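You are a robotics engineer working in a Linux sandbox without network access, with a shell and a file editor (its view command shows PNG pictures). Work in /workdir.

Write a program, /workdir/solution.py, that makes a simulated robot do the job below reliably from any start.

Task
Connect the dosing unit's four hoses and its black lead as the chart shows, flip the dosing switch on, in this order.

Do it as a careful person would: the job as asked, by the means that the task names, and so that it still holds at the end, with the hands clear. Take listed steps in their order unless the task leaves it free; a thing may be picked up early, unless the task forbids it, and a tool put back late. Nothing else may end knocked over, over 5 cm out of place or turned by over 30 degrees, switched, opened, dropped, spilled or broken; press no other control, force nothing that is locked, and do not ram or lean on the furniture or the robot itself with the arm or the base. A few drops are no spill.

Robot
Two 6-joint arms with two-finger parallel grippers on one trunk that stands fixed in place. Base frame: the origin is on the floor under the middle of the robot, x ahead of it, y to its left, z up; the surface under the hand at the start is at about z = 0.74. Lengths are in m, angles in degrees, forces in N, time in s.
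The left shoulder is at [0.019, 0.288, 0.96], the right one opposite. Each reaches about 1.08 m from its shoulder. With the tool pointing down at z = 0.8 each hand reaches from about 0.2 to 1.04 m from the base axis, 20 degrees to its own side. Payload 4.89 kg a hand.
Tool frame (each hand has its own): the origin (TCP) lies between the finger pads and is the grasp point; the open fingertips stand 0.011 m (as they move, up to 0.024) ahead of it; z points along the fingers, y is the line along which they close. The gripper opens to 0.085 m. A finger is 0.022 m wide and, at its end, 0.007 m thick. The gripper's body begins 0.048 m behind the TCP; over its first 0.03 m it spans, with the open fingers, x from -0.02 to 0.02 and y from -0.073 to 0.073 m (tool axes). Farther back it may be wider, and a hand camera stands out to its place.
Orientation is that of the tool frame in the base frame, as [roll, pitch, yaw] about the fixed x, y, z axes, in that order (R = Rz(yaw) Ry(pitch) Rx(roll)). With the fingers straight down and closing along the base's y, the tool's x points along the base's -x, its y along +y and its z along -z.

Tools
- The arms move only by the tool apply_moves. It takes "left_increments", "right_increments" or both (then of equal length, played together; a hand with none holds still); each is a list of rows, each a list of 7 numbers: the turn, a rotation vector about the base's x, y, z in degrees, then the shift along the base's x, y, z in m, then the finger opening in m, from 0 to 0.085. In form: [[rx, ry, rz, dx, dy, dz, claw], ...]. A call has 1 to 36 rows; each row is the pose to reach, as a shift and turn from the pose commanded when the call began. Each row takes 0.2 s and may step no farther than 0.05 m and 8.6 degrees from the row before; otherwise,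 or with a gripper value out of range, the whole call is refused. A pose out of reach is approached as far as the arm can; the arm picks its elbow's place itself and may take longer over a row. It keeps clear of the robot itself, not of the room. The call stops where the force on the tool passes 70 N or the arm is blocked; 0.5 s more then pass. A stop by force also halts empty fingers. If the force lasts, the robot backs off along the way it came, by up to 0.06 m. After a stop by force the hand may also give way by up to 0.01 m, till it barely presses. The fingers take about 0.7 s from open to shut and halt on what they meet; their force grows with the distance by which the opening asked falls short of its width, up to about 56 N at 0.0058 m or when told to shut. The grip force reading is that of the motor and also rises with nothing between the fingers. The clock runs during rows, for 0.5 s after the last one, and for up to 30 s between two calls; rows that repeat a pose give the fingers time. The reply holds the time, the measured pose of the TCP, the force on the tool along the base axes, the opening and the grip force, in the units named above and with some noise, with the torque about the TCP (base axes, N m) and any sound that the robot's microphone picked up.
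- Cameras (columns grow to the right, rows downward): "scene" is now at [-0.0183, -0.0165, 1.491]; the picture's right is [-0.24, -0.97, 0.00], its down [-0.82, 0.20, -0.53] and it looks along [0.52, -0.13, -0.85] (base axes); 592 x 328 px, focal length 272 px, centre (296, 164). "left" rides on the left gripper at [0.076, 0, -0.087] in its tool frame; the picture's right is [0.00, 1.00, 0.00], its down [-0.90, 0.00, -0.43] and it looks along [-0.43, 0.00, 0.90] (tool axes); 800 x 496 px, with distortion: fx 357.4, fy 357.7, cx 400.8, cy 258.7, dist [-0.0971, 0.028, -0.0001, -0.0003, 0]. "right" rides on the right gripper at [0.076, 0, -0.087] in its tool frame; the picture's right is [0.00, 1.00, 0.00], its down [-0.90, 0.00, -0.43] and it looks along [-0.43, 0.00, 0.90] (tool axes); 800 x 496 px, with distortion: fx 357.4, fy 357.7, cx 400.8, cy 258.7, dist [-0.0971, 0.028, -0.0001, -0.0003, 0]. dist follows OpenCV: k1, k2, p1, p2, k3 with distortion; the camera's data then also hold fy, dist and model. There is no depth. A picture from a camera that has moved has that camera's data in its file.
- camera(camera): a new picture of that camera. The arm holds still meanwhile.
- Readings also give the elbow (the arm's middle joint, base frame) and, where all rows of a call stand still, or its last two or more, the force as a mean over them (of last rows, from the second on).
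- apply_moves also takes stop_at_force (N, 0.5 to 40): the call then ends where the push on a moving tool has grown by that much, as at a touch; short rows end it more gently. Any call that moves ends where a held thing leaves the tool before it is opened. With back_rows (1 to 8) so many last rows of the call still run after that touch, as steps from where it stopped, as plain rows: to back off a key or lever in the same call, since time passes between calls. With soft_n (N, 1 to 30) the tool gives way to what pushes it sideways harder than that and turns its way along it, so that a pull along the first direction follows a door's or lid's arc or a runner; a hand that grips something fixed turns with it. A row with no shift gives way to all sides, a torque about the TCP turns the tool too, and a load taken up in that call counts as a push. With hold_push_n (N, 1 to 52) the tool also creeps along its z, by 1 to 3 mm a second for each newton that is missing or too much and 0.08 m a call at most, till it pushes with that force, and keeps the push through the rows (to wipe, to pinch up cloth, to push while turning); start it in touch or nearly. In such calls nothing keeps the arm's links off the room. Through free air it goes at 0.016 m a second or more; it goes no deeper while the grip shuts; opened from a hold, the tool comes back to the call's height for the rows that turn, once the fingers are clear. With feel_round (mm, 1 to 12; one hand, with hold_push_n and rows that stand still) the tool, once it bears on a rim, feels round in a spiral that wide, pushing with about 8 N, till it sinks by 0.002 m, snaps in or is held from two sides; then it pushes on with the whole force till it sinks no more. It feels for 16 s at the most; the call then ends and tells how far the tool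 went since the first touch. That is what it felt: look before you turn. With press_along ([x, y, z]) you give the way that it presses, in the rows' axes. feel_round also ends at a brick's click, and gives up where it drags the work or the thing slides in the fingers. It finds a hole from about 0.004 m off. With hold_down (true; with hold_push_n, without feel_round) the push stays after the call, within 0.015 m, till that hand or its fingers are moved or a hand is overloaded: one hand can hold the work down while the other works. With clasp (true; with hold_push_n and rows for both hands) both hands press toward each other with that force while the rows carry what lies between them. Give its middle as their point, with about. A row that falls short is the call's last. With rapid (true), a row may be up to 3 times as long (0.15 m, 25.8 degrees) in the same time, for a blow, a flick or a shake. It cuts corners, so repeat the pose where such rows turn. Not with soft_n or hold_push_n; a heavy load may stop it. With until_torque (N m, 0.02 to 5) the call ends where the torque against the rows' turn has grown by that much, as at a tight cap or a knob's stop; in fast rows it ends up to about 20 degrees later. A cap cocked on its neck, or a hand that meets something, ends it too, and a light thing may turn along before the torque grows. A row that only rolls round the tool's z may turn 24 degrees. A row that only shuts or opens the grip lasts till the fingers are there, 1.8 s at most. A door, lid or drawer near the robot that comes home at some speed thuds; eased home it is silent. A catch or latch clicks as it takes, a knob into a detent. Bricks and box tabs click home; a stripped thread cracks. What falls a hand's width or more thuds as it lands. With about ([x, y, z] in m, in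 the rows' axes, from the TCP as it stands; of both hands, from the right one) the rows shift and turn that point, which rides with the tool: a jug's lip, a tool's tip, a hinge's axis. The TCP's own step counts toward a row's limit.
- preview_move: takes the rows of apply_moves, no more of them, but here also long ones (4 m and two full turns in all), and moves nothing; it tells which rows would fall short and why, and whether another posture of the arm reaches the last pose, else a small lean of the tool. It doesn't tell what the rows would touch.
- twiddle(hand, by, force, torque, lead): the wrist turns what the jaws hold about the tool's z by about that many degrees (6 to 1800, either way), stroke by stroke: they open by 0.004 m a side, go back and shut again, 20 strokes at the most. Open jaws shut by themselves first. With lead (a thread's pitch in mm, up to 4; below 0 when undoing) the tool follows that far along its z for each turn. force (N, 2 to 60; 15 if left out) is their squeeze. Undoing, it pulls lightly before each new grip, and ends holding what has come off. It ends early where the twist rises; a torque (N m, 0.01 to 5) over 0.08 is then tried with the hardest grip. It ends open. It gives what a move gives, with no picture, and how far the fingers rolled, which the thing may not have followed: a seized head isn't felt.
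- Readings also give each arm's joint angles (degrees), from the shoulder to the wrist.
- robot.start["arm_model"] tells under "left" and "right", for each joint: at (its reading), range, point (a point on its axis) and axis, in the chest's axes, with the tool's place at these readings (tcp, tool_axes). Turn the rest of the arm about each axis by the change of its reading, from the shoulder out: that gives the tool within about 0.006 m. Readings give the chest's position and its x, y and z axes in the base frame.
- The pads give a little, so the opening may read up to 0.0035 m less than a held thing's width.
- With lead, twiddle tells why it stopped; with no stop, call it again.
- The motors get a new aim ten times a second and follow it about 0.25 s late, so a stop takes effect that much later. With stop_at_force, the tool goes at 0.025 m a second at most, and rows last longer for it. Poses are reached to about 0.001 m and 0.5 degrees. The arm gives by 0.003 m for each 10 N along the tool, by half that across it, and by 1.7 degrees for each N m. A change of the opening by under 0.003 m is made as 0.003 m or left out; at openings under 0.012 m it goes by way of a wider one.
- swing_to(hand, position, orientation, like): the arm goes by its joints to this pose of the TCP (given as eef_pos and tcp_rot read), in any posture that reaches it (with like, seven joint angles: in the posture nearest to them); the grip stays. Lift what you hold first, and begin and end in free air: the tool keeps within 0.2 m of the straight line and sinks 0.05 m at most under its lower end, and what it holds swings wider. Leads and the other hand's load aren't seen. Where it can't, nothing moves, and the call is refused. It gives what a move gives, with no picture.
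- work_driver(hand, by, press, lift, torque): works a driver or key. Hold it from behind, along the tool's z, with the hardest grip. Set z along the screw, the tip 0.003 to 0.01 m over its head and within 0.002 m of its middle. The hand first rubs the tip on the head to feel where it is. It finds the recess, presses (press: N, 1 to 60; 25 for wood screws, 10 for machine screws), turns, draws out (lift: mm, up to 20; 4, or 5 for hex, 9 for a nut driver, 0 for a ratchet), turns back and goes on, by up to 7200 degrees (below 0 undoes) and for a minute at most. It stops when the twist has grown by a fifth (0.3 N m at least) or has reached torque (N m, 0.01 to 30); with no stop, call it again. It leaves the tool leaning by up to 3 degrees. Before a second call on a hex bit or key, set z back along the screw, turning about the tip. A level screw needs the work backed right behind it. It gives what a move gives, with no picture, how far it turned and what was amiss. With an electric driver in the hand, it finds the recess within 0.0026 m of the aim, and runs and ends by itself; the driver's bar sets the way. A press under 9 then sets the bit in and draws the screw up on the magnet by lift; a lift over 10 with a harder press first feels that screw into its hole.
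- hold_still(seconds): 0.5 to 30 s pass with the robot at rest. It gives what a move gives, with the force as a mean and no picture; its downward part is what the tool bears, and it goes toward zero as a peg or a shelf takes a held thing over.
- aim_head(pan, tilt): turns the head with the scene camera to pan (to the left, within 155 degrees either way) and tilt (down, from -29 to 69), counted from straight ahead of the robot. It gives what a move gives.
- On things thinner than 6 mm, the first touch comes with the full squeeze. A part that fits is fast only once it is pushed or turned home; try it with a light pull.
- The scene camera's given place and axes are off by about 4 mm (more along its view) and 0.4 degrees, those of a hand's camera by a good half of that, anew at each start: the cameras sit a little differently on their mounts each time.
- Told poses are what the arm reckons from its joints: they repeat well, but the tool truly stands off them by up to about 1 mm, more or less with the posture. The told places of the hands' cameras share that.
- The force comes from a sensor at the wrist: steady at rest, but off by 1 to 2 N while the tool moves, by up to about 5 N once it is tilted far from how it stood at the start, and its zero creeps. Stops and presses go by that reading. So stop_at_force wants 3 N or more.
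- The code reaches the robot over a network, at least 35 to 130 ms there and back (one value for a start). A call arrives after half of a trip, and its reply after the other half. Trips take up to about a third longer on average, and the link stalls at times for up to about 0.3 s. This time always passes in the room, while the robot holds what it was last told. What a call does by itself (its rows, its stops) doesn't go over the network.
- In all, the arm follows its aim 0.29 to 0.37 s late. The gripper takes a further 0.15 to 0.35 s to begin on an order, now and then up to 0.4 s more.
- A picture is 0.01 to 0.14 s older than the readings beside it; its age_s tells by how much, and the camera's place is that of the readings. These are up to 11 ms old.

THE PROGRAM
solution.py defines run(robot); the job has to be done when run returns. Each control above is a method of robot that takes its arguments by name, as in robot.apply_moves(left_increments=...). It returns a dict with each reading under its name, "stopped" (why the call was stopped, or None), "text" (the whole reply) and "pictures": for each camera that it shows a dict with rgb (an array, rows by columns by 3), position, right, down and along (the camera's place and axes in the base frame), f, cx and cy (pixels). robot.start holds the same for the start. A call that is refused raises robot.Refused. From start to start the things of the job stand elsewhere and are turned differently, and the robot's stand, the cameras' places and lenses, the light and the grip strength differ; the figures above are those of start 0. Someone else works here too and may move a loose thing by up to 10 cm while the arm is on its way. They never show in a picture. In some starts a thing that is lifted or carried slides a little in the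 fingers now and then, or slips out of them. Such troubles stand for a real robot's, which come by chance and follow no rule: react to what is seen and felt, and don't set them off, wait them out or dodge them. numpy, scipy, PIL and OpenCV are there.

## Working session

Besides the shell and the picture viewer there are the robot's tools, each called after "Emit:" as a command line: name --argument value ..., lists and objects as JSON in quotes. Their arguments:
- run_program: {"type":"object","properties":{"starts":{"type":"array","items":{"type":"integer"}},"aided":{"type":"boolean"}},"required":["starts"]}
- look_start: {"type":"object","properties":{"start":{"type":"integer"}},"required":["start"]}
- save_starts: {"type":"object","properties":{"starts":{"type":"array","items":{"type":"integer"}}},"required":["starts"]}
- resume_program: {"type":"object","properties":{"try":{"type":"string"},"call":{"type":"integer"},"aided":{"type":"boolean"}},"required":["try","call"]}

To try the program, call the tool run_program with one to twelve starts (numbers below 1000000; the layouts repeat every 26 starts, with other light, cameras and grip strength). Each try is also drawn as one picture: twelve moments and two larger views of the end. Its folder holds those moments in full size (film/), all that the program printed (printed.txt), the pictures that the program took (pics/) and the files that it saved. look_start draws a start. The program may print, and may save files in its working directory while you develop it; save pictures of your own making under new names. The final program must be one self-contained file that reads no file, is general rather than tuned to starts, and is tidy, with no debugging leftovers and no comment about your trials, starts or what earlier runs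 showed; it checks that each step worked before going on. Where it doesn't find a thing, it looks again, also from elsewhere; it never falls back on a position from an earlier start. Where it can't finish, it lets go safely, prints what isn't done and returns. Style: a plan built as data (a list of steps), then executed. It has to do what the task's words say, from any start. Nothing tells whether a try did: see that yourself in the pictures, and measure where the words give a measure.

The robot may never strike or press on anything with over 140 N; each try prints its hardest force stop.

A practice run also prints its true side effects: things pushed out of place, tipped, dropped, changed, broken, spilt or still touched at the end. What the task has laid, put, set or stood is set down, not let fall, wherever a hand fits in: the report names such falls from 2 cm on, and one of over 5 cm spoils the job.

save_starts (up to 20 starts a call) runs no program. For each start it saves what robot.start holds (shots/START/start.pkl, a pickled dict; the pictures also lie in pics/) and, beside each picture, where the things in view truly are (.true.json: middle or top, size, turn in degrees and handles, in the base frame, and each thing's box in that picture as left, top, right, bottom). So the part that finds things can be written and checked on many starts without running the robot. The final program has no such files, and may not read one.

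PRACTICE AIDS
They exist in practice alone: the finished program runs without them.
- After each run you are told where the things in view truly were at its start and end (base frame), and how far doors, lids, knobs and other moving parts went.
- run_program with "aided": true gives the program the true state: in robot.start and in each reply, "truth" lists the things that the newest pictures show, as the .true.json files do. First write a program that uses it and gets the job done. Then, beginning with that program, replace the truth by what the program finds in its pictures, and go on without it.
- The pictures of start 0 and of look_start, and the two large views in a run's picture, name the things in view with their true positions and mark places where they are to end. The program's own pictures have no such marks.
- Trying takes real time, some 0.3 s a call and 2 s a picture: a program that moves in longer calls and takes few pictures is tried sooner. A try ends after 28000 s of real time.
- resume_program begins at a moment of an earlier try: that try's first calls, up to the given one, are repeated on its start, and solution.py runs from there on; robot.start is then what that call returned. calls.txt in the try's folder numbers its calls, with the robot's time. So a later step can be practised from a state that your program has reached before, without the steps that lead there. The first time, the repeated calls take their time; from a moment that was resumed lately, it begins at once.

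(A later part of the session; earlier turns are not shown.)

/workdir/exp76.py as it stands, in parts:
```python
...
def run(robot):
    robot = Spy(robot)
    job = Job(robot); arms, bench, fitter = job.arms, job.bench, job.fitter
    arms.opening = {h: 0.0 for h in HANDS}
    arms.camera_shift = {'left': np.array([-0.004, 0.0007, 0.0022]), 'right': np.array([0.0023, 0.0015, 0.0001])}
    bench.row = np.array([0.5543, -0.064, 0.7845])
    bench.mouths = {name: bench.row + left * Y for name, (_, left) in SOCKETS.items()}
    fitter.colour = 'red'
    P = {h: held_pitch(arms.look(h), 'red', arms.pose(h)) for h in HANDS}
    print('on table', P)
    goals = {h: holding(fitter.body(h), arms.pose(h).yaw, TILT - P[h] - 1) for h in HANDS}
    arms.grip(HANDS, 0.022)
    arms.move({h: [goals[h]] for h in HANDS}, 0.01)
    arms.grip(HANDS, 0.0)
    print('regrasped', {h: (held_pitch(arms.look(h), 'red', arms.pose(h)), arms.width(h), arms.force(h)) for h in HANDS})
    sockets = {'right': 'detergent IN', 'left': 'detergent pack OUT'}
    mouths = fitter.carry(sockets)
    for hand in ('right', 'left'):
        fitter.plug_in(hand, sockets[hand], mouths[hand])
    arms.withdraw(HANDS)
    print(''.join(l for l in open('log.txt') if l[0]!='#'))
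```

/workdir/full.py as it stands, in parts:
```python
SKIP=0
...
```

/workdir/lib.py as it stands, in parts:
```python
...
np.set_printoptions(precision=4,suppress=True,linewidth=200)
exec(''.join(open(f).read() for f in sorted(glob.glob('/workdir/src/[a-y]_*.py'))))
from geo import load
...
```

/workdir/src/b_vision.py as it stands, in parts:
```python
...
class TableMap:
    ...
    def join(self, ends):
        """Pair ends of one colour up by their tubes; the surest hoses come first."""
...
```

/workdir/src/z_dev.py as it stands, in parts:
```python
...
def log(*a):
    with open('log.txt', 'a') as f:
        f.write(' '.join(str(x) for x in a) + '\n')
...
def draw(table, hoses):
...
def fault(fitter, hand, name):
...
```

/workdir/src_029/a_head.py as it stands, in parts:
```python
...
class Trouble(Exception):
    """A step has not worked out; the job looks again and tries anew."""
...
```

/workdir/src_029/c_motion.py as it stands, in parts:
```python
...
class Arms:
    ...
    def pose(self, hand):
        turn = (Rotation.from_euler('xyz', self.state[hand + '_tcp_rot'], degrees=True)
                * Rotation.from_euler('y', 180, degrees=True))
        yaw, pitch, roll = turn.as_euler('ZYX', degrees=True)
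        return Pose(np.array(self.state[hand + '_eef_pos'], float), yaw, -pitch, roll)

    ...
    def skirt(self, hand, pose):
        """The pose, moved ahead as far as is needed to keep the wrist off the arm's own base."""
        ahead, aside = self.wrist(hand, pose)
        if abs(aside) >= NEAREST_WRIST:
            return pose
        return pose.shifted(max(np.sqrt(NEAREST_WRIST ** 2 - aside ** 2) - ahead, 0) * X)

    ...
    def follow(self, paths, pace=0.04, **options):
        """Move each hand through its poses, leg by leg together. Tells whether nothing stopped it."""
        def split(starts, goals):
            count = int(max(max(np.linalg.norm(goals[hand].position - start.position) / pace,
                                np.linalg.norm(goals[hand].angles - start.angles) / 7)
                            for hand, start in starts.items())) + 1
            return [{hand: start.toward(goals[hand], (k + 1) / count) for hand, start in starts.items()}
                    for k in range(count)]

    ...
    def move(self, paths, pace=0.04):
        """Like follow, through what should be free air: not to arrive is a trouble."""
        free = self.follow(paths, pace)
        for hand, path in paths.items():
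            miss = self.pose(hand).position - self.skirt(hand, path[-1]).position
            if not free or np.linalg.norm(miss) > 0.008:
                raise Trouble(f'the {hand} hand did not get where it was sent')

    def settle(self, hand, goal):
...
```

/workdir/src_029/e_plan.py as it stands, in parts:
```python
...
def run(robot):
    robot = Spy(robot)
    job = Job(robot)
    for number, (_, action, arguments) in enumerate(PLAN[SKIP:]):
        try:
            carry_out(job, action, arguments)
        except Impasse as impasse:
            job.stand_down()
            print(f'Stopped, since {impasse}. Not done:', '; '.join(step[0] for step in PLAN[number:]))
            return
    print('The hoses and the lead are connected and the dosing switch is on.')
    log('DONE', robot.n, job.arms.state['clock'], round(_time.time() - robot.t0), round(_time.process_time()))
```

```bash
cd /workdir && sed -n 1,300p src/d_job.py
```

```text
# ---------------------------------------------------------------- the bench

class Bench:
    """Where the boxes stand and where the loose hoses lie, as last seen."""

    LOOK_HEIGHT = TABLE + 0.29

    def __init__(self, arms):
        self.arms = arms
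        self.row = None
        self.mouths = {}
        self.loose = dict(HOSE_COUNT)
        self.table, self.hoses = None, []
        self.surveys = 0

    def spot(self, left, out, z=LYING):
        """The point so far to the left of the switch and so far out from the boxes' fronts."""
        return at_height(self.row + left * Y - out * X, z)

    def front(self, points):
        """The x of the box front that stands ahead of each point; far away where there is none."""
        left = points[..., 1] - self.row[1]
        front = np.where((left > FIXED_SPAN[0]) & (left < FIXED_SPAN[1]), self.row[0], 9.0)
        for mouth in (self.mouths[name] for name in PACKS):
            front = np.where(abs(points[..., 1] - mouth[1]) < PACK_WIDTH / 2 + 0.008,
                             np.minimum(front, mouth[0]), front)
        return front

    @property
    def lanes(self):
        """The x of the five lanes, left of the boxes, in which hoses are parked."""
        return max(self.row[0] - 0.235, 0.33) + 0.06 * np.arange(5)

    @property
    def corner(self):
        """The y at which the hand has passed the last box."""
        return max(self.mouths[name][1] for name in PACKS) + PACK_WIDTH / 2 + 0.08

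    def innermost(self):
        """The x up to which the hand can pass along the boxes."""
        return min(mouth[0] for mouth in self.mouths.values()) - 0.085

    def bay(self, z):
        """The place before the boxes, clear of the connected hoses, for a hose's right end."""
        places = np.array([self.spot(left, out, z) for left in np.arange(0.10, 0.165, 0.01)
                           for out in (0.215, 0.225, 0.235)])
        strays = self.table.strays(self.hoses)
        gaps = np.linalg.norm(places[:, None, :2] - strays[:, :2], axis=-1).min(axis=1, initial=0.04)
        usual = self.spot(0.13 + 0.025 * np.sin(1.7 * self.surveys), 0.215, z)
        return places[np.argmax(gaps - 0.15 * np.linalg.norm(places - usual, axis=1))]

    def gate(self, y, z):
        """The point at this y and z where the left hand has room between the boxes and its own arm."""
        return np.array([min(self.innermost(), 0.44), y, z])

    def on_table(self, points):
        return ((points[..., 0] < self.front(points) - 0.008) & (points[..., 1] > self.row[1] - 0.285)
                & (points[..., 0] > self.row[0] - TABLE_DEPTH - 0.015))

    def has_room(self, hand, pose):
        """Whether the hand can stand at this pose without touching a box."""
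        corners = pose.to_base(np.array([[x, y, -0.05] for x in (-0.025, 0.025) for y in (-0.07, 0.07)]))
        return self.arms.reaches(hand, pose) and (corners[:, 0] < self.front(corners) - 0.005).all()

    def find_row(self):
        """Find the row of boxes by its sockets; the fingers show how the cameras sit."""
        arms = self.arms
        arms.grip(HANDS, WIDE_OPEN)
        sightings = {hand: [(arms.look(hand), arms.pose(hand))] for hand in HANDS}
        for ahead, aside in ((0.40, -0.05), (0.45, 0.15), (0.45, -0.25)):
            arms.travel({hand: Pose(np.array([ahead, aside + SIDE[hand] * 0.17, self.LOOK_HEIGHT]), 0, 22)
                         for hand in HANDS})
            views = {hand: arms.look(hand) for hand in HANDS}
            for hand, view in views.items():
                shift = camera_shift(sightings[hand] + [(view, arms.pose(hand))])
                view.eye += arms.pose(hand).turn.apply(shift - arms.camera_shift[hand])
                arms.camera_shift[hand] = shift
            row = find_row(list(views.values()))
            if row is not None:
                break
            arms.camera_shift = {hand: np.zeros(3) for hand in HANDS}
        else:
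            raise Trouble('the dosing unit is not to be seen')
        self.row = np.median([
            fit_socket(views['left' if left > 0 else 'right'], colour, row + left * Y, 0.01)[0] - left * Y
            for name, (colour, left) in SOCKETS.items() if name not in PACKS], axis=0)
        self.mouths = {name: self.row + left * Y for name, (_, left) in SOCKETS.items()}
        log('row', self.row, arms.camera_shift)
        self.find_packs(PACKS)

    def find_packs(self, names):
        """Look where these sockets of the packs are, since the packs stand loose."""
        missing = set(names)
        for left, out in ((0.36, 0.12), (0.42, 0.17), (0.30, 0.17)):
            self.arms.travel({'left': Pose(self.spot(left, out, self.LOOK_HEIGHT), 0, 22), 'right': REST['right']})
            view = self.arms.look('left')
            for name in sorted(missing):
                mouth, clarity = fit_socket(view, SOCKETS[name][0], self.spot(0.40, 0.01, SOCKET_HEIGHT), 0.13)
                log('pack', name, mouth - self.mouths[name], clarity)
                if clarity > 0.4:
                    self.mouths[name] = mouth
                    missing.remove(name)
            if not missing:
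                return
        raise Trouble(f'{missing.pop()} is not to be seen')

    def survey(self):
        """Look the whole table over for the loose hoses, and from other places too if one is missing."""
        views = []
        for ahead, lift in ((0.0, 0.0), (0.07, 0.02), (-0.03, 0.04)):
            self.surveys += 1
            shift = np.array([ahead, 0.05 * np.sin(2.4 * self.surveys), self.LOOK_HEIGHT + lift])
            places = [self.spot(0.03, 0.074, 0), self.spot(0.48, 0.06, 0), np.array([self.lanes[3], 0.88, 0.02])]
            if self.arms.pose('left').position[1] > places[1][1]:
                places.reverse()
            for place in places:
                self.arms.travel({'right': REST['right'], 'left': Pose(place + shift, 0, -12)})
                views.append(self.arms.look('left'))
            self.table = TableMap(views, self.row, self.on_table)
            self.hoses = self.table.hoses(self.loose, self.is_plugged)
            draw(self.table, self.hoses)
            if sum(all(hose.ends.values()) for hose in self.hoses) == sum(self.loose.values()):
                break

    def is_plugged(self, end):
        return self.front(end.centre) - end.centre[0] < 0.035 and abs(yaw_of(end.axis)) < 35

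    def is_covered(self, hose):
        return any(self.table.lies_under(hose, other) for other in self.hoses)

    def obstacles(self, hose):
        """Discs (x, y, radius) on all else that lies on the table."""
        return np.concatenate([self.table.strays(self.hoses)]
                              + [other.outline for other in self.hoses if other is not hose])


# ---------------------------------------------------------------- sorting the hoses

@dataclass(eq=False)
class Pinch:
    """A way to take a hose for dragging it: by an end's body, or by the tube so far behind that."""
    hose: Hose
    point: np.ndarray
    axis: np.ndarray
    behind: float
    tilt: float = 0.0
    cost: float = 0.0

    @property
    def radius(self):
        return TUBE_RADIUS[self.hose.colour] if self.behind else BODY_RADIUS

    @property
    def pose(self):
        return touching(self.point, (yaw_of(self.axis) + 20) % 180 - 20, self.tilt)


class Sorter:
    """The left hand's work: it drags the hoses apart to the left and fetches them back singly."""

    PARK_FROM = 0.55                           # the y at which the lanes begin
    SLACK = 0.004                              # between a finger and what it is to take
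    LONGEST_LEAD = 0.17                        # a hose folds if more of it is pushed ahead of the fingers
    RAKE_COST, COVER_COST, TIDY_GAIN = 0.6, 1.0, 0.8
    ROUNDS = 36

    def __init__(self, arms, bench):
        self.arms, self.bench = arms, bench
        self.tried = []

    def in_the_way(self):
        return [hose for hose in self.bench.hoses if hose.path[:, 1].mean() < self.PARK_FROM + 0.07]

    def is_untidy(self, hose):
        """Whether a parked hose sticks out of its lane or lies across the others, which it may snag."""
        return hose.path[:, 1].min() < self.PARK_FROM or np.ptp(hose.path[:, 0]) > 0.16

    def stale(self, point):
        """The cost of trying again where the fingers have been before."""
        return 0.25 * sum(np.linalg.norm((point - other)[:2]) < 0.012 for other in self.tried)

    def pinches(self, hose, side):
        """The ways to take a hose at or near its end on that side, each with its cost."""
        end, path = hose.ends[side], hose.path[::-SIDE[side]]
        places = [(end.centre, end.axis, 0.0)] if end else []
        places += [(path[k], unit(path[k - 2] - path[k + 2]), COLLAR_END + k * np.linalg.norm(path[1] - path[0]))
                   for k in range(3, min(44, len(path) - 2), 2)]
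        obstacles = self.bench.obstacles(hose)
        for point, axis, behind in places:
            ways = [Pinch(hose, point, axis, behind, tilt) for tilt in (0, 12, -12, TILT, -TILT)[:3 if behind else 5]]
            pinch = next((way for way in ways if self.bench.has_room('left', way.pose)), None)
            if pinch:
                offsets = obstacles[:, :2] - point[:2]
                gaps = np.hypot(np.maximum(abs(offsets @ axis[:2]) - FINGER_WIDTH / 2, 0),
                                np.maximum(abs(offsets @ np.cross(Z, axis)[:2]) - pinch.radius, 0))
                squeeze = max(self.SLACK + 0.012 - np.min(gaps - obstacles[:, 2], initial=1), 0)
                folding = max(behind - self.LONGEST_LEAD, 0)
                pinch.cost = 2.5 * behind + 20 * folding + 3000 * squeeze ** 2 + self.stale(point)
                yield pinch

    def take(self, pinch):
        """Take the hose. Gives the seat: the place of the pinched point in tool axes."""
        arms, colour = self.arms, pinch.hose.colour
        self.tried.append(pinch.point)
        arms.opening['left'] = AJAR
        arms.travel({'left': pinch.pose.shifted(0.06 * Z)})
        view = arms.look('left')
        log('pinch', colour, 'behind %.3f tilt %d cost %.2f' % (pinch.behind, pinch.tilt, pinch.cost), pinch.point)
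        if pinch.behind:
            pinch.point, pinch.axis, clarity = fit_tube(view, colour, pinch.point, pinch.axis)
            log('tube', pinch.point, clarity)
            if clarity < 0.3:
                raise Trouble(f'a {colour} hose is no longer where it lay')
        else:
            end = find_end(view, End(colour, pinch.point, pinch.axis))
            pinch.point, pinch.axis = end.centre, end.axis
        arms.opening['left'] = 2 * (pinch.radius + self.SLACK)
        arms.lower({'left': pinch.pose})
        arms.close(['left'], 2 * pinch.radius)
        return arms.pose('left').to_tool(pinch.point)

    def drag(self, pinch, route, yaw):
        """Take a hose, draw it along the route until its leading end is at the last place, and lay it down."""
        arms = self.arms
        seat = self.take(pinch)
        way = np.sign(route[-1][1] - pinch.point[1])
        last = route[-1] - way * pinch.behind * Y
        start = arms.pose('left')
        path = [start.shifted((route[0][2] - LYING) * Z)]
        for point in route[:-1] + [last]:
            if way * pinch.point[1] + 0.02 < way * point[1] <= way * last[1]:
                lean = np.clip(260 * (0.365 - point[0]), 0, 28) * (0.15 < point[1] < 0.8)
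                path.append(holding(point, 90, 0, lean, seat))
        goal = holding(at_height(last, pinch.point[2] + 0.0005), yaw, max(start.tilt, 0), 0, seat)
        try:
            arms.move({'left': path + [goal.shifted(0.012 * Z)]}, 0.03)
        finally:
            arms.set_down({'left': goal.position[2]})
        self.tried.clear()

    def rake(self, hose):
        """Draw a hose that lies too near the boxes out with the shut fingertips."""
        arms, bench = self.arms, self.bench
        discs = np.concatenate([hose.outline, bench.obstacles(hose)])
        places = []
        for k, point in enumerate(hose.path[::-1][:40]):
            front = min(bench.front(point + np.outer([-0.07, -0.03, 0.03, 0.07], Y)))
            gap = front - np.max((discs[:, 0] + discs[:, 2])[abs(discs[:, 1] - point[1]) < 0.012])
            tip = at_height([min(front - 0.0125, front - gap + 0.02), point[1]], TABLE)
            places.append((30 * min(gap, 0.028) - 0.006 * abs(k - 2) - self.stale(tip), tip))
        tip = max(places, key=lambda place: place[0])[1]
        self.tried.append(tip)
        log('rake', hose.colour, tip, max(p[0] for p in places))
        arms.opening['left'] = 0.0
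        start = touching(tip, 0, 28)
        arms.travel({'left': start.shifted(0.03 * Z)})
        arms.follow({'left': [start]}, 0.005, stop_at_force=5)
        reached = (arms.pose('left').position - start.position)[2] * Z
        log('raked down', reached)
        arms.move({'left': [touching(tip - out * X, 0, tilt).shifted(reached * (out < 0.02) + 0.001 * Z)
                            for out, tilt in ((0.012, 28), (0.03, 25), (0.07, 12), (0.115, 0))]}, 0.015)

    def lane(self, hose):
        """The x of a free lane for this hose, so that the hoses keep their order and do not cross."""
        waiting = sorted(self.in_the_way(), key=lambda other: other.path[:, 0].mean())
        free = list(self.bench.lanes)
        for parked in self.bench.hoses:
            if parked not in waiting:
                free.remove(min(free, key=lambda x: abs(x - parked.path[:, 0].mean())))
        return free[waiting.index(hose) + min(len(free) - len(waiting), 1)]

    def park_one(self):
        """Drag the hose that is easiest to get at out of the way, or rake one free."""
        bench = self.bench
        options = []
        for hose in self.in_the_way():
            cover = self.COVER_COST * bench.is_covered(hose)
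            options += [(cover + pinch.cost, hose, pinch) for pinch in self.pinches(hose, 'left')]
            if bench.front(hose.path[-8]) - hose.path[-8][0] < 0.11:
                options.append((cover + self.RAKE_COST - hose.path[-1][1] / 10, hose, None))
            log('option', hose.colour, hose.path[-1], 'cover', cover, sorted(round(o[0], 2) for o in options if o[1] is hose)[:4])
        if not options:
            raise Trouble('a hose lies where the hand cannot take it')
        _, hose, pinch = min(options, key=lambda option: option[0])
        if pinch is None:
            return self.rake(hose)
        lane = self.lane(hose)
        height = LYING + (0.03 if bench.loose == HOSE_COUNT else 0.08)     # over the connected hoses, if any
        gate = np.clip(pinch.point[0], bench.row[0] - 0.235, bench.innermost())
        corner = bench.corner
        route = [(gate, y) for y in (pinch.point[1] + 0.06, corner) if y <= corner]
        base = self.arms.base['left']
        farthest = min(base[1] + np.sqrt(0.85 ** 2 - (lane - base[0]) ** 2), 1.14)
        route += [(lane, y) for y in (max(corner + 0.13, 0.56), 0.78, farthest)]
        self.drag(pinch, [at_height(point, height) for point in route], 90)

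    def fetch(self, colour):
        """Draw a parked hose of this colour, or first an untidy one, to where both hands can take it."""
```

```bash
cd /workdir && sed -n 301,600p src/d_job.py
```

```text
        bench = self.bench
        height = LYING + 0.06
        gate, bay = bench.gate(bench.corner, height), bench.bay(height - 0.03)
        options = []
        for hose in bench.hoses:
            if hose.colour == colour or self.is_untidy(hose):
                cost = self.COVER_COST * bench.is_covered(hose) - self.TIDY_GAIN * self.is_untidy(hose)
                options += [(cost + pinch.cost + 0.2 * abs(pinch.point[0] - gate[0]), pinch)
                            for pinch in self.pinches(hose, 'right')]
        if not options:
            raise Trouble(f'no {colour} hose is to be seen within reach')
        pinch = min(options, key=lambda option: option[0])[1]
        route = [bench.gate(y, height) for y in (min(gate[1], pinch.point[1] - 0.025), bay[1] + 0.015)]
        self.drag(pinch, [at_height([pinch.point[0], self.PARK_FROM], height - 0.02), *route, bay], 85)

    def ready(self, colour):
        """The one hose that is not parked, if it has this colour and both hands can take it."""
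        waiting = self.in_the_way()
        if len(waiting) != 1 or waiting[0].colour != colour or waiting[0].path[0, 1] > self.bench.row[1] + 0.25:
            return None
        hose, = waiting
        alone = all(hose.gap(other) > 0.012 for other in self.bench.hoses if other is not hose)
        handy = all(end and abs(yaw_of(end.axis) - SIDE[hand] * 70) < 55 and self.stale(end.centre) < 0.4
                    and self.bench.has_room(hand, holding(end.centre, yaw_of(end.axis)))
                    for hand, end in hose.ends.items())
        return hose if alone and handy else None

    def lay_out(self, colour):
        """Bring it about that a hose of this colour lies ready and alone before the boxes."""
        reason = 'the hoses do not come apart'
        for _ in range(self.ROUNDS):
            self.bench.survey()
            hose = self.ready(colour)
            if hose:
                self.tried += [end.centre for end in hose.ends.values()]
                return hose
            try:
                if self.in_the_way():
                    self.park_one()
                else:
                    self.fetch(colour)
            except Trouble as trouble:
                log('TROUBLE', trouble)
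                reason = trouble
        raise Impasse(reason)


# ---------------------------------------------------------------- plugging in

class Fitter:
    """The work of both hands: they take a hose by its ends and push these into two sockets."""

    CARRY_HEIGHT = SOCKET_HEIGHT + 0.08
    STAND_OFF = 0.006
    AIMS = 0.001 * np.array([(0, 0, 0), (0, 0, 3.5), (0, 0, -3.5), (0, 3, 1.7), (0, -3, -1.7),
                             (0, -3, 1.7), (0, 3, -1.7), (0, 0, 7), (0, 0, -7)])
    ENTRY_PUSH, GRIP_PUSH, SHOULDER_PUSH = 20.0, 35.0, 56.0
    SIDE_LOAD = 15.0                                    # a push is given up beyond this
    STIFFNESS = np.array([2700.0, 6700.0, 4000.0])      # of the arm behind a held end (N/m)
    PLAY = 0.002                                        # how far up or down the hand gives way
    ASKEW = 9.0                                         # the hand makes up for an end turned this far
    PACK_TILT = 21.5                                    # with less, the gripper's body meets a pack

    def __init__(self, arms, bench):
        self.arms, self.bench = arms, bench
        self.colour = None
        self.retakes = 0
        self.entered = set()
        self.zero, self.level, self.tilt, self.twist = {}, {}, {}, {}

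    def take(self, hose):
        arms = self.arms
        self.colour = hose.colour
        self.entered.clear()
        arms.opening.update(dict.fromkeys(HANDS, AJAR))
        arms.travel({'left': holding(at_height(hose.ends['left'].centre, TRAVEL_HEIGHT), 45)})
        arms.travel({hand: holding(end.centre + 0.06 * Z, yaw_of(end.axis)) for hand, end in hose.ends.items()})
        ends = {hand: find_end(arms.look(hand), end) for hand, end in hose.ends.items()}
        arms.lower({hand: holding(end.centre, yaw_of(end.axis)) for hand, end in ends.items()})
        arms.close(HANDS, 2 * BODY_RADIUS)

    def square_up(self, hand):
        """If an end lies with its nose up, take it anew with the hand leaned to match."""
        arms = self.arms
        rise = min(-held_pitch(arms.look(hand), self.colour, arms.pose(hand)) - 2, 7)
        log('rise', rise)
        if rise > 2:
            middle = self.body(hand) + BODY_END * np.radians(rise) * Z
            arms.grip([hand], 0.024)
            arms.follow({hand: [holding(middle, arms.pose(hand).yaw, TILT + rise)]})
            arms.close(HANDS, 2 * BODY_RADIUS)

    def bend(self, start, goal):
        """Both hands' paths while the hose is bent from straight to a U and its middle is carried."""
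        paths = {hand: [] for hand in HANDS}
        for part in (0.33, 0.67, 1.0):
            half = 0.225 * np.sinc(part / 2)
            middle = at_height(start + part * (goal - start), self.CARRY_HEIGHT)
            for hand in HANDS:
                paths[hand].append(holding(middle + SIDE[hand] * half * Y, SIDE[hand] * 90 * (1 - part)))
        return paths

    def carry(self, sockets):
        """Bring the held ends before their sockets; look where these are and how the ends sit."""
        arms, bench = self.arms, self.bench
        bodies = {hand: arms.pose(hand).to_base(SEAT) for hand in HANDS}
        goal = np.mean([bench.mouths[name] for name in sockets.values()], axis=0)
        goal[0] = min(bench.mouths[name][0] for name in sockets.values()) - TIP[self.colour] - 0.022
        bend = self.bend(np.mean(list(bodies.values()), axis=0), goal)
        arms.move({hand: [holding(at_height(bodies[hand] - 0.012 * SIDE[hand] * Y, self.CARRY_HEIGHT),
                                  arms.pose(hand).yaw)] + bend[hand] for hand in HANDS}, 0.03)
        mouths = {}
        for hand, name in sockets.items():
            view, pose = arms.look(hand), arms.pose(hand)
            mouths[hand], clarity = fit_socket(view, self.colour, bench.mouths[name], 0.014)
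            log('socket', hand, name, mouths[hand] - bench.mouths[name], clarity)
            pitch = held_pitch(view, self.colour, pose)
            log('held', hand, pitch)
            if clarity < 0.25:
                raise Trouble(f'{name} is not to be seen')
            if abs(pitch) > self.ASKEW + 2 + 1.5 * self.retakes:
                self.retakes += 1
                raise Trouble(f'an end has turned in the {hand} fingers')
            level = TILT + np.sign(pitch) * np.clip(abs(pitch) - 1.5, 0, self.ASKEW)
            self.tilt[hand] = max(level, self.PACK_TILT) if name in PACKS else level
            mouths[hand][2] -= TIP[self.colour] * np.radians(self.tilt[hand] - level)
        arms.move({hand: [self.before(hand, mouth).shifted(np.array([-0.012, 0, 0.02])),
                          self.before(hand, mouth).shifted(-0.004 * X)] for hand, mouth in mouths.items()}, 0.015)
        return mouths

    def before(self, hand, mouth):
        return holding(mouth - (TIP[self.colour] + self.STAND_OFF) * X, 0, self.tilt[hand])

    def load(self, hand):
        return self.arms.force(hand) - self.zero[hand]

    def body(self, hand):
        return self.arms.pose(hand).to_base(SEAT)

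    def nudge(self, hand, ahead):
        """One small step: so far ahead, giving way sideways, with the end kept straight but twisted."""
        pose = self.arms.pose(hand)
        straight = (Rotation.from_euler('x', -SIDE[hand] * self.twist[hand], degrees=True)
                    * Pose(X, 0, self.tilt[hand]).turn)
        turn = 0.75 * (straight * pose.turn.inv()).as_rotvec()
        turn = Rotation.from_rotvec(turn * min(1, np.radians(8) / (np.linalg.norm(turn) + 1e-9)))
        lever = -pose.turn.apply(SEAT) - TIP[self.colour] * X
        shift = ahead * X + [0, 0.6, 0.6] * self.load(hand) / self.STIFFNESS
        high = self.body(hand)[2] + shift[2] - self.level[hand]
        shift[2] -= 0.7 * (high - np.clip(high, -self.PLAY, self.PLAY))
        return self.arms.play({hand: [[*turn.as_rotvec(degrees=True), *(shift + turn.apply(lever) - lever)]]})

    def push(self, hand, limit, twists):
        """Push ahead up to this force, twisting once it gets hard, until the end snaps in.

        Gives how far the end has gone since it first touched.
        """
        arms = self.arms
        twists, touch = list(twists), None
        trace = []
        for _ in range(80):
            push, place = -self.load(hand)[0], self.body(hand)[0]
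            trace.append('%.1f:%.0f' % (1000 * (place + TIP[self.colour] - self.bench.row[0]), push) + ('(%d)' % self.twist[hand] if self.twist[hand] else ''))
            if touch is None and push > 2.5:
                touch = place
            if (self.snapped() or not arms.holds(hand) or push > limit - 4 and not twists
                    or np.linalg.norm(self.load(hand)[1:]) > self.SIDE_LOAD):
                break
            if twists and push > 0.55 * limit:
                self.twist[hand] = twists.pop(0)
            if not self.nudge(hand, min(0.003, (limit - push) / self.STIFFNESS[0])):
                break
        log('push', hand, self.colour, ' '.join(trace), arms.heard, 'z %.1f' % (1000 * (self.body(hand)[2] - SOCKET_HEIGHT)))
        return place - (place if touch is None else touch)

    def snapped(self):
        return any('snap' in sound or 'click' in sound for sound in self.arms.heard)

    def ease(self, hand):
        """Take the push off, leaving the end where it is."""
        for _ in range(4):
            if self.load(hand)[0] < -3:
                self.nudge(hand, self.load(hand)[0] / 3500)

    def enter(self, hand, mouth):
        """Get the nose into the socket, trying all round it if it meets the rim.

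        A pack that stands forward slides back to its rail first.
        """
        arms = self.arms
        arms.heard.clear()
        for aim in self.AIMS:
            arms.settle(hand, self.before(hand, mouth + aim))
            self.zero[hand], self.level[hand], self.twist[hand] = arms.force(hand), mouth[2] + aim[2], 0
            slide = max(self.bench.row[0] - mouth[0] - 0.001, 0)
            depth = self.push(hand, self.ENTRY_PUSH, (-4, -8, -4, 0)) - slide
            if not arms.holds(hand):
                raise Trouble(f'the {hand} hand has lost its end of the hose')
            if self.snapped() or depth > 0.004:
                self.entered.add(hand)
                return
            self.ease(hand)
            arms.move({hand: [arms.pose(hand).shifted(-0.006 * X)]}, 0.01)
            mouth = mouth + slide * X
        raise Trouble(f'the {hand} end does not find its socket')

    def press_home(self, hand):
        """Push an entered end until it snaps; if the grip is too weak for that, by its shoulder."""
        arms = self.arms
        collar = at_height(self.body(hand) - 0.023 * X, SOCKET_HEIGHT - 0.005)
        self.level[hand] = np.mean([self.level[hand], self.body(hand)[2]])
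        to_and_fro = [7, 14, 21, 28, 21, 14, 7, 0]
        self.push(hand, self.GRIP_PUSH, to_and_fro)
        for _ in range(3):
            self.ease(hand)
            if self.snapped() or not arms.holds(hand):
                return
            arms.grip([hand], AJAR)
            arms.settle(hand, holding(collar, 0))
            arms.grip([hand], 0.0)
            log('regrip', arms.width(hand))
            self.level[hand], self.tilt[hand], self.twist[hand] = collar[2], TILT, 0
            self.push(hand, self.SHOULDER_PUSH, 2 * to_and_fro)

    def plug_in(self, hand, name, mouth):
        fault(self, hand, name)
        self.enter(hand, mouth)
        if not self.snapped():
            self.press_home(hand)
        self.ease(hand)
        if self.snapped():
            return
        if name in PACKS and self.arms.holds(hand):
            self.arms.withdraw(HANDS)
            raise Impasse(f'the end in {name} sticks halfway, and a pull would drag the pack along')
        raise Trouble(f'the end for {name} does not click home')

    def draw_out(self):
        """Draw both hands straight back. Tells whether no end is left in a socket."""
        arms = self.arms
        widths = {hand: arms.width(hand) for hand in self.entered if arms.holds(hand)}
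        free = arms.follow({hand: [arms.pose(hand).shifted(-0.04 * X)] for hand in HANDS}, 0.004)
        return all(free and arms.width(hand) > width - 0.002 for hand, width in widths.items())

    def lay_back(self):
        """Lay what the hands still hold down straight before the boxes.

        A lone hand draws the hose away from the lost end; without room for that, it lets it hang first.
        """
        arms, bench = self.arms, self.bench
        height = LYING + 0.06
        bay = bench.bay(height)
        far = holding(bench.gate(bay[1] + 0.43, height), 80)
        paths = {'left': [far], 'right': [holding(bay, -95)]}
        empty = [hand for hand in HANDS if not arms.holds(hand)]
        if 'left' in empty and arms.pose('left').position[1] > bay[1] + 0.1:
            paths['right'] = [holding(bay - 0.28 * Y, -95)]
        elif 'left' in empty:
            paths['right'] = [holding(bay + [0.04, 0.04, HOSE_LENGTH], 80), far.shifted(-0.05 * Y)]
        if empty:
            arms.withdraw(empty)
            arms.travel({hand: REST[hand].shifted(0.35 * Y * (hand == 'left')) for hand in empty})
        hands = [hand for hand in HANDS if hand not in empty]
        if hands:
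            arms.follow({hand: [arms.pose(hand).raised_to(paths[hand][0].position[2] + 0.02)] + paths[hand]
                         for hand in hands}, 0.02)
            arms.set_down(dict.fromkeys(hands, holding(LYING * Z, 0).position[2]))

    def connect(self, hose, sockets):
        """The right hand keeps hold of its end until the left one is home too, so that it can be undone."""
        self.take(hose)
        if sockets['left'] in PACKS:
            self.square_up('left')
        try:
            mouths = self.carry(sockets)
            for hand in ('right', 'left'):
                self.plug_in(hand, sockets[hand], mouths[hand])
        except Trouble as trouble:
            if not self.draw_out():
                self.arms.withdraw(HANDS)
                raise Impasse(f'{trouble}, and the hose does not come out again') from trouble
            self.lay_back()
            raise
        self.arms.withdraw(HANDS)
        self.bench.loose[hose.colour] -= 1
        self.retakes = 0
```

```bash
cd /workdir && ls; ls runs 2>/dev/null | tail -20; cat sum.sh; grep -h "^rise" */038_start*/log.txt 2>/dev/null | tr '\n' ' '; ls */038_start95 | head -30
```

```text
__pycache__
build.sh
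exp1.py
exp2.py
exp3.py
exp4.py
exp5.py
exp6.py
exp73.py
exp76.py
exp_base.py
full.py
geo.py
held.py
lib.py
mont.py
pic.py
pics
runs
shots
show.sh
solution.py
src
src_025
src_026
src_027
src_029
src_old
start0
sum.sh
t1.py
t10.py
t11.py
t12.py
t13.py
t14.py
t15.py
t16.py
t17.py
t18.py
t2.py
t20.py
t21.py
t22.py
t3.py
t4.py
t5.py
t6.py
t7.py
t8.py
t9.py
v
034_start81
034_start82
034_start83
034_start84
034_start85
035_start76
036_start76
037_start76
038_start76
038_start86
038_start87
038_start88
038_start89
038_start90
038_start91
038_start92
038_start93
038_start94
038_start95
038_start96
#!/bin/bash
# sum.sh RUN : one line of events for each start
for d in runs/$1_start*; do echo "== ${d##*start}: $(grep -E '^(FAULT|TROUBLE|CONNECTED|DONE|regrip|rake [rb])|left the tool|passed its limit' $d/log.txt | grep -vE '^TROUBLE.*(left the tool|passed its)' | sed -E 's/^#([0-9]+) .*left the tool.*/SLIP#\1/; s/^#([0-9]+) .*passed its limit at ([0-9]+).*/STOP\2#\1/; s/^TROUBLE (the |an end of a )?(.{0,24}).*/T(\2)/; s/CONNECTED.*/OK/; s/^FAULT ([0-9]).*/F\1/; s/^rake.*/rake/' | uniq -c | sed -E 's/^ +1 //; s/^ +//' | tr '\n' ';' | cut -c1-${2:-700})"; done
rise 1.0 rise 1.5 rise 0.0 rise 0.5 rise 0.7142857142857144 rise -0.19999999999999996 rise 1.3333333333333335 rise 1.4444444444444446 rise -1.4285714285714286 rise -0.7 rise 1.5 rise 1.5 rise 1.5 rise 2.833333333333333 rise 0.7000000000000002 rise 0.5555555555555554 rise 1.2857142857142856 rise 7 rise 1.75 rise 1.0 rise -0.33333333333333326 rise -1.0 rise 5.142857142857143 rise 1.0 calls.txt
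film
film.png
log.txt
map01.png
map02.png
map03.png
map04.png
map05.png
map06.png
map07.png
map08.png
map09.png
map10.png
map11.png
map12.png
map13.png
map14.png
map15.png
map16.png
map17.png
map18.png
map19.png
map20.png
map21.png
map22.png
map23.png
pics
printed.txt
solution.py
```

View /workdir/runs/038_start95/film.png

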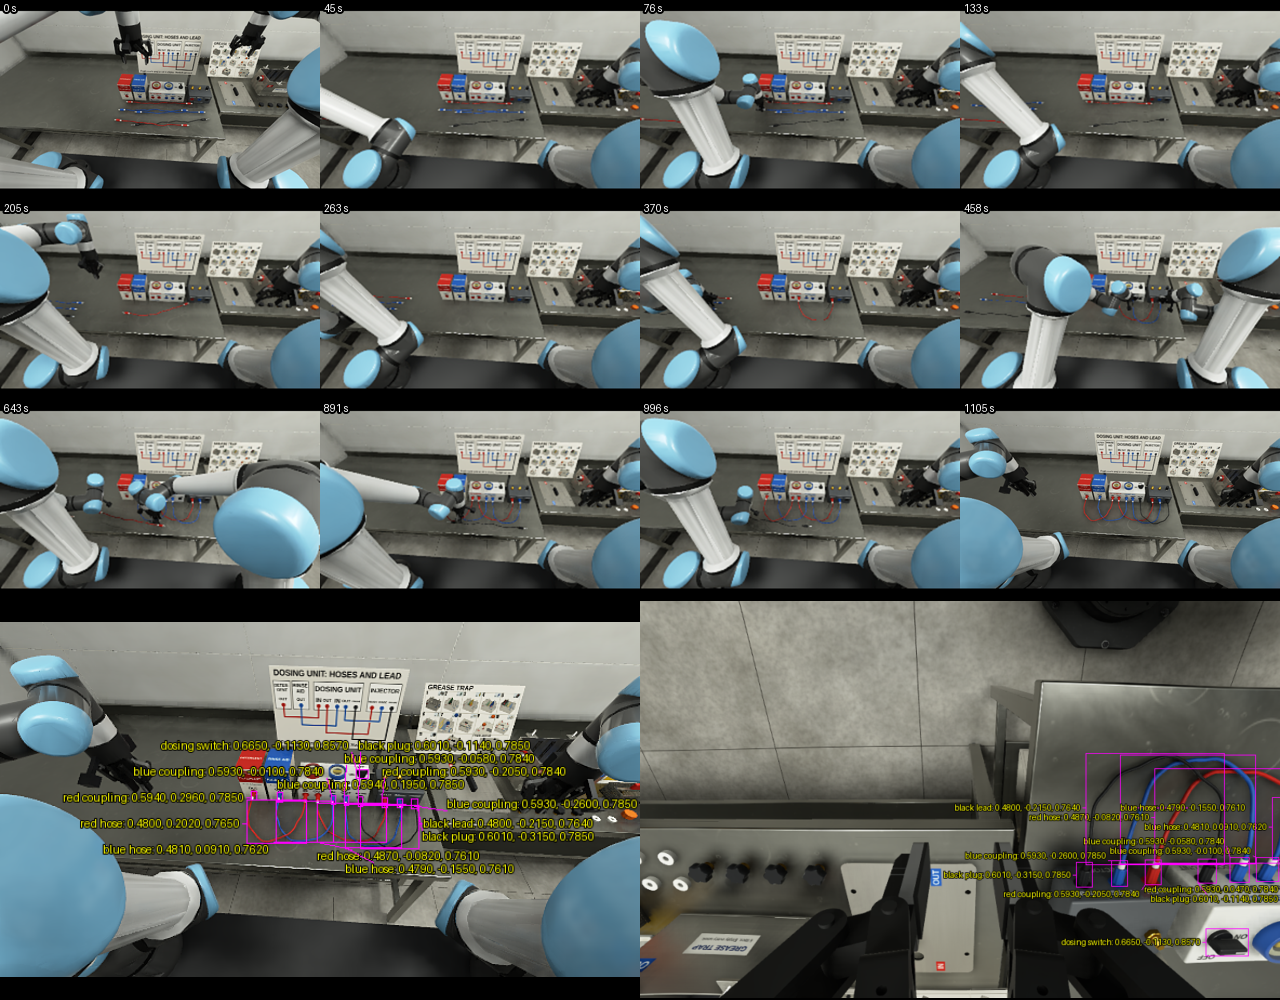

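```bash
cd /workdir && head -20 runs/038_start95/calls.txt | cut -c1-300; echo ...; sed -n 390,397p runs/038_start95/calls.txt | cut -c1-400; cat runs/038_start95/printed.txt; grep -n "left the tool" runs/038_start95/log.txt | cut -c1-300
```

```text
1 1.6 s apply_moves
2 1.7 s camera
3 1.8 s camera
4 4.8 s apply_moves
5 4.9 s camera
6 5.1 s camera
7 8.9 s apply_moves
8 9.0 s camera
9 12.1 s apply_moves
10 12.2 s camera
11 16.0 s apply_moves
12 16.1 s camera
13 20.1 s apply_moves
14 20.2 s camera
15 31.8 s apply_moves
16 31.9 s camera
17 33.3 s apply_moves
18 35.3 s apply_moves
19 36.8 s apply_moves
20 44.6 s apply_moves
...
390 760.5 s apply_moves
391 762.5 s apply_moves
392 764.0 s apply_moves
393 765.5 s apply_moves
394 770.3 s apply_moves
395 771.6 s apply_moves
396 773.6 s apply_moves
397 777.5 s apply_moves
The hoses and the lead are connected and the dosing switch is on.
520:#393 t765.5 rt1113 l [0.4359, 0.4505, 0.8828] [179.7, 22.8, -96.1] F[0.6, 1.1, -0.5] w0.0 r [0.3938, 0.0555, 0.8835] [180.0, 23.2, 87.1] F[0.7, -1.2, 0.0] w0.0167 stopped in row 5 (left hand): the held thing left the tool; the commanded pose is now the measured one
633:#475 t978.4 rt1379 l [0.4349, 0.4277, 0.8776] [179.9, 23.0, -94.9] F[0.9, 1.2, -1.3] w0.0167 r [0.3912, 0.0314, 0.8775] [-179.8, 23.0, 85.4] F[1.0, -1.4, 0.4] w0.0 stopped in row 4 (right hand): the held thing left the tool; the commanded pose is now the measured one
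```

```bash
cd /workdir && cp -r src src_038 && python3 - <<'EOF'
import re, glob
for f in sorted(glob.glob('src/[a-y]_*.py')):
    s = open(f).read()
    out = []
    for line in s.split('\n'):
        t = line.strip()
        if t.startswith("log('TROUBLE'"):
            out.append(line[:len(line) - len(line.lstrip())] + "print(f'Trying again, since {trouble}.')")
            continue
        if t.startswith(('log(', 'draw(self.table', 'fault(', 'trace = []', 'trace.append', 'robot = Spy')):
            continue
        out.append(line)
    s = '\n'.join(out).replace('PLAN[SKIP:]', 'PLAN')
    open(f, 'w').write(s)
s = open('src/c_motion.py').read()
old = '''        free = self.follow(paths, pace)
        for hand, path in paths.items():
            miss = self.pose(hand).position - self.skirt(hand, path[-1]).position
            if not free or np.linalg.norm(miss) > 0.008:
                raise Trouble(f'the {hand} hand did not get where it was sent')
'''
new = '''        if not self.follow(paths, pace):
            raise Trouble(f"a move ended early ({self.state['stopped']})")
        for hand, path in paths.items():
            miss = self.pose(hand).position - self.skirt(hand, path[-1]).position
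            if np.linalg.norm(miss) > 0.008:
                raise Trouble(f'the {hand} hand did not get where it was sent')
'''
assert old in s
open('src/c_motion.py', 'w').write(s.replace(old, new))
EOF
cat src/[a-y]_*.py > final.py; python3 -m py_compile final.py; wc -l final.py; grep -nE "log\(|draw\(|fault|trace\b|Spy|SKIP|open\(|CAP\b" final.py; awk 'length > 110 {print FILENAME": "FNR": "length}' final.py | wc -l; awk 'length > 115 {print FNR": "length": "$0}' final.py
python3 - <<'EOF'
import ast, collections
src = open('/workdir/final.py').read()
tree = ast.parse(src)
loads = collections.Counter()
for n in ast.walk(tree):
    if isinstance(n, ast.Name) and isinstance(n.ctx, ast.Load): loads[n.id] += 1
    if isinstance(n, ast.Attribute) and isinstance(n.ctx, ast.Load): loads[n.attr] += 1
for n in ast.walk(tree):
    if isinstance(n, (ast.FunctionDef, ast.ClassDef)) and not loads[n.name] and not n.name.startswith('__'): print('unused def', n.name)
    if isinstance(n, ast.Attribute) and isinstance(n.ctx, ast.Store) and not loads[n.attr]: print('unused attr', n.attr)
    if isinstance(n, ast.Name) and isinstance(n.ctx, ast.Store) and not loads[n.id] and n.id != '_': print('unused name', n.id, n.lineno)
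for fn in ast.walk(tree):
    if isinstance(fn, ast.FunctionDef):
        st = {n.id for n in ast.walk(fn) if isinstance(n, ast.Name) and isinstance(n.ctx, ast.Store)} | {a.arg for a in fn.args.args}
        ld = {n.id for n in ast.walk(fn) if isinstance(n, ast.Name) and isinstance(n.ctx, ast.Load)}
        for x in st - ld - {'_', 'self', 'cls'}: print('unused local', fn.name, x)
import builtins
defined = {n.id for n in ast.walk(tree) if isinstance(n, ast.Name) and isinstance(n.ctx, ast.Store)} | {n.name for n in ast.walk(tree) if isinstance(n, (ast.FunctionDef, ast.ClassDef))} | {n.arg for n in ast.walk(tree) if isinstance(n, ast.arg)} | {n.name for n in ast.walk(tree) if isinstance(n, ast.ExceptHandler)} | {'np', 'cv2', 'Rotation', 'dataclass'} | set(dir(builtins))
print('undefined', {n.id for n in ast.walk(tree) if isinstance(n, ast.Name)} - defined)
EOF
```

```text
1428 final.py
104:        dark = -np.log(np.maximum(np.maximum(r, g), b) + 8)
109:            'white': 0.7 * np.log(np.minimum(np.minimum(r, g), b) + 20),
149:    random = np.random.default_rng(0)
741:    def withdraw(self, hands):
1262:            self.arms.withdraw(HANDS)
1289:            arms.withdraw(empty)
1308:                self.arms.withdraw(HANDS)
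1312:        self.arms.withdraw(HANDS)
1376:        arms.withdraw(['right'])
16
248: 117:     step = view.sample('white', pivots[:, None] + light @ axes) - view.sample('white', pivots[:, None] + dark @ axes)
744: 117:         self.follow({hand: [self.pose(hand).shifted(self.pose(hand).turn.apply(-0.06 * Z))] for hand in hands}, 0.02)
933: 118:             ways = [Pinch(hose, point, axis, behind, tilt) for tilt in (0, 12, -12, TILT, -TILT)[:3 if behind else 5]]
unused def run
unused local score stage
undefined set()
```

```bash
cd /workdir && awk 'length > 110 {print FILENAME":"FNR": "length": "$0}' src/[a-y]_*.py
```

```text
src/b_vision.py:165: 117:     step = view.sample('white', pivots[:, None] + light @ axes) - view.sample('white', pivots[:, None] + dark @ axes)
src/b_vision.py:197: 112:         groups += [(colour, 1, 0, side(-0.036, -0.029, 3, tube) + rim(-COLLAR_END, tube, collar, (-15, 15), 1)),
src/b_vision.py:310: 111:         return np.min([np.tanh((inner - view.sample(colour, middles + way * 0.006 * side)) / 0.35).mean(axis=1)
src/b_vision.py:453: 111:         fine = np.concatenate([hose.path[:-1] + part * np.diff(hose.path, axis=0) for part in (0, 0.33, 0.67)])
src/c_motion.py:127: 112:             for stop in split(stops[-1], {hand: path[min(leg, len(path) - 1)] for hand, path in paths.items()}):
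src/c_motion.py:186: 114:         self.follow({hand: [self.pose(hand).raised_to(z)] for hand, z in heights.items()}, 0.005, stop_at_force=6)
src/c_motion.py:192: 117:         self.follow({hand: [self.pose(hand).shifted(self.pose(hand).turn.apply(-0.06 * Z))] for hand in hands}, 0.02)
src/d_job.py:96: 115:             self.arms.travel({'left': Pose(self.spot(left, out, self.LOOK_HEIGHT), 0, 22), 'right': REST['right']})
src/d_job.py:99: 111:                 mouth, clarity = fit_socket(view, SOCKETS[name][0], self.spot(0.40, 0.01, SOCKET_HEIGHT), 0.13)
src/d_job.py:113: 113:             places = [self.spot(0.03, 0.074, 0), self.spot(0.48, 0.06, 0), np.array([self.lanes[3], 0.88, 0.02])]
src/d_job.py:185: 113:         places += [(path[k], unit(path[k - 2] - path[k + 2]), COLLAR_END + k * np.linalg.norm(path[1] - path[0]))
src/d_job.py:189: 118:             ways = [Pinch(hose, point, axis, behind, tilt) for tilt in (0, 12, -12, TILT, -TILT)[:3 if behind else 5]]
src/d_job.py:220: 111:         """Take a hose, draw it along the route until its leading end is at the last place, and lay it down."""
src/d_job.py:311: 112:         if len(waiting) != 1 or waiting[0].colour != colour or waiting[0].path[0, 1] > self.bench.row[1] + 0.25:
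src/d_job.py:369: 112:         arms.travel({hand: holding(end.centre + 0.06 * Z, yaw_of(end.axis)) for hand, end in hose.ends.items()})
src/d_job.py:417: 114:                           self.before(hand, mouth).shifted(-0.004 * X)] for hand, mouth in mouths.items()}, 0.015)
```

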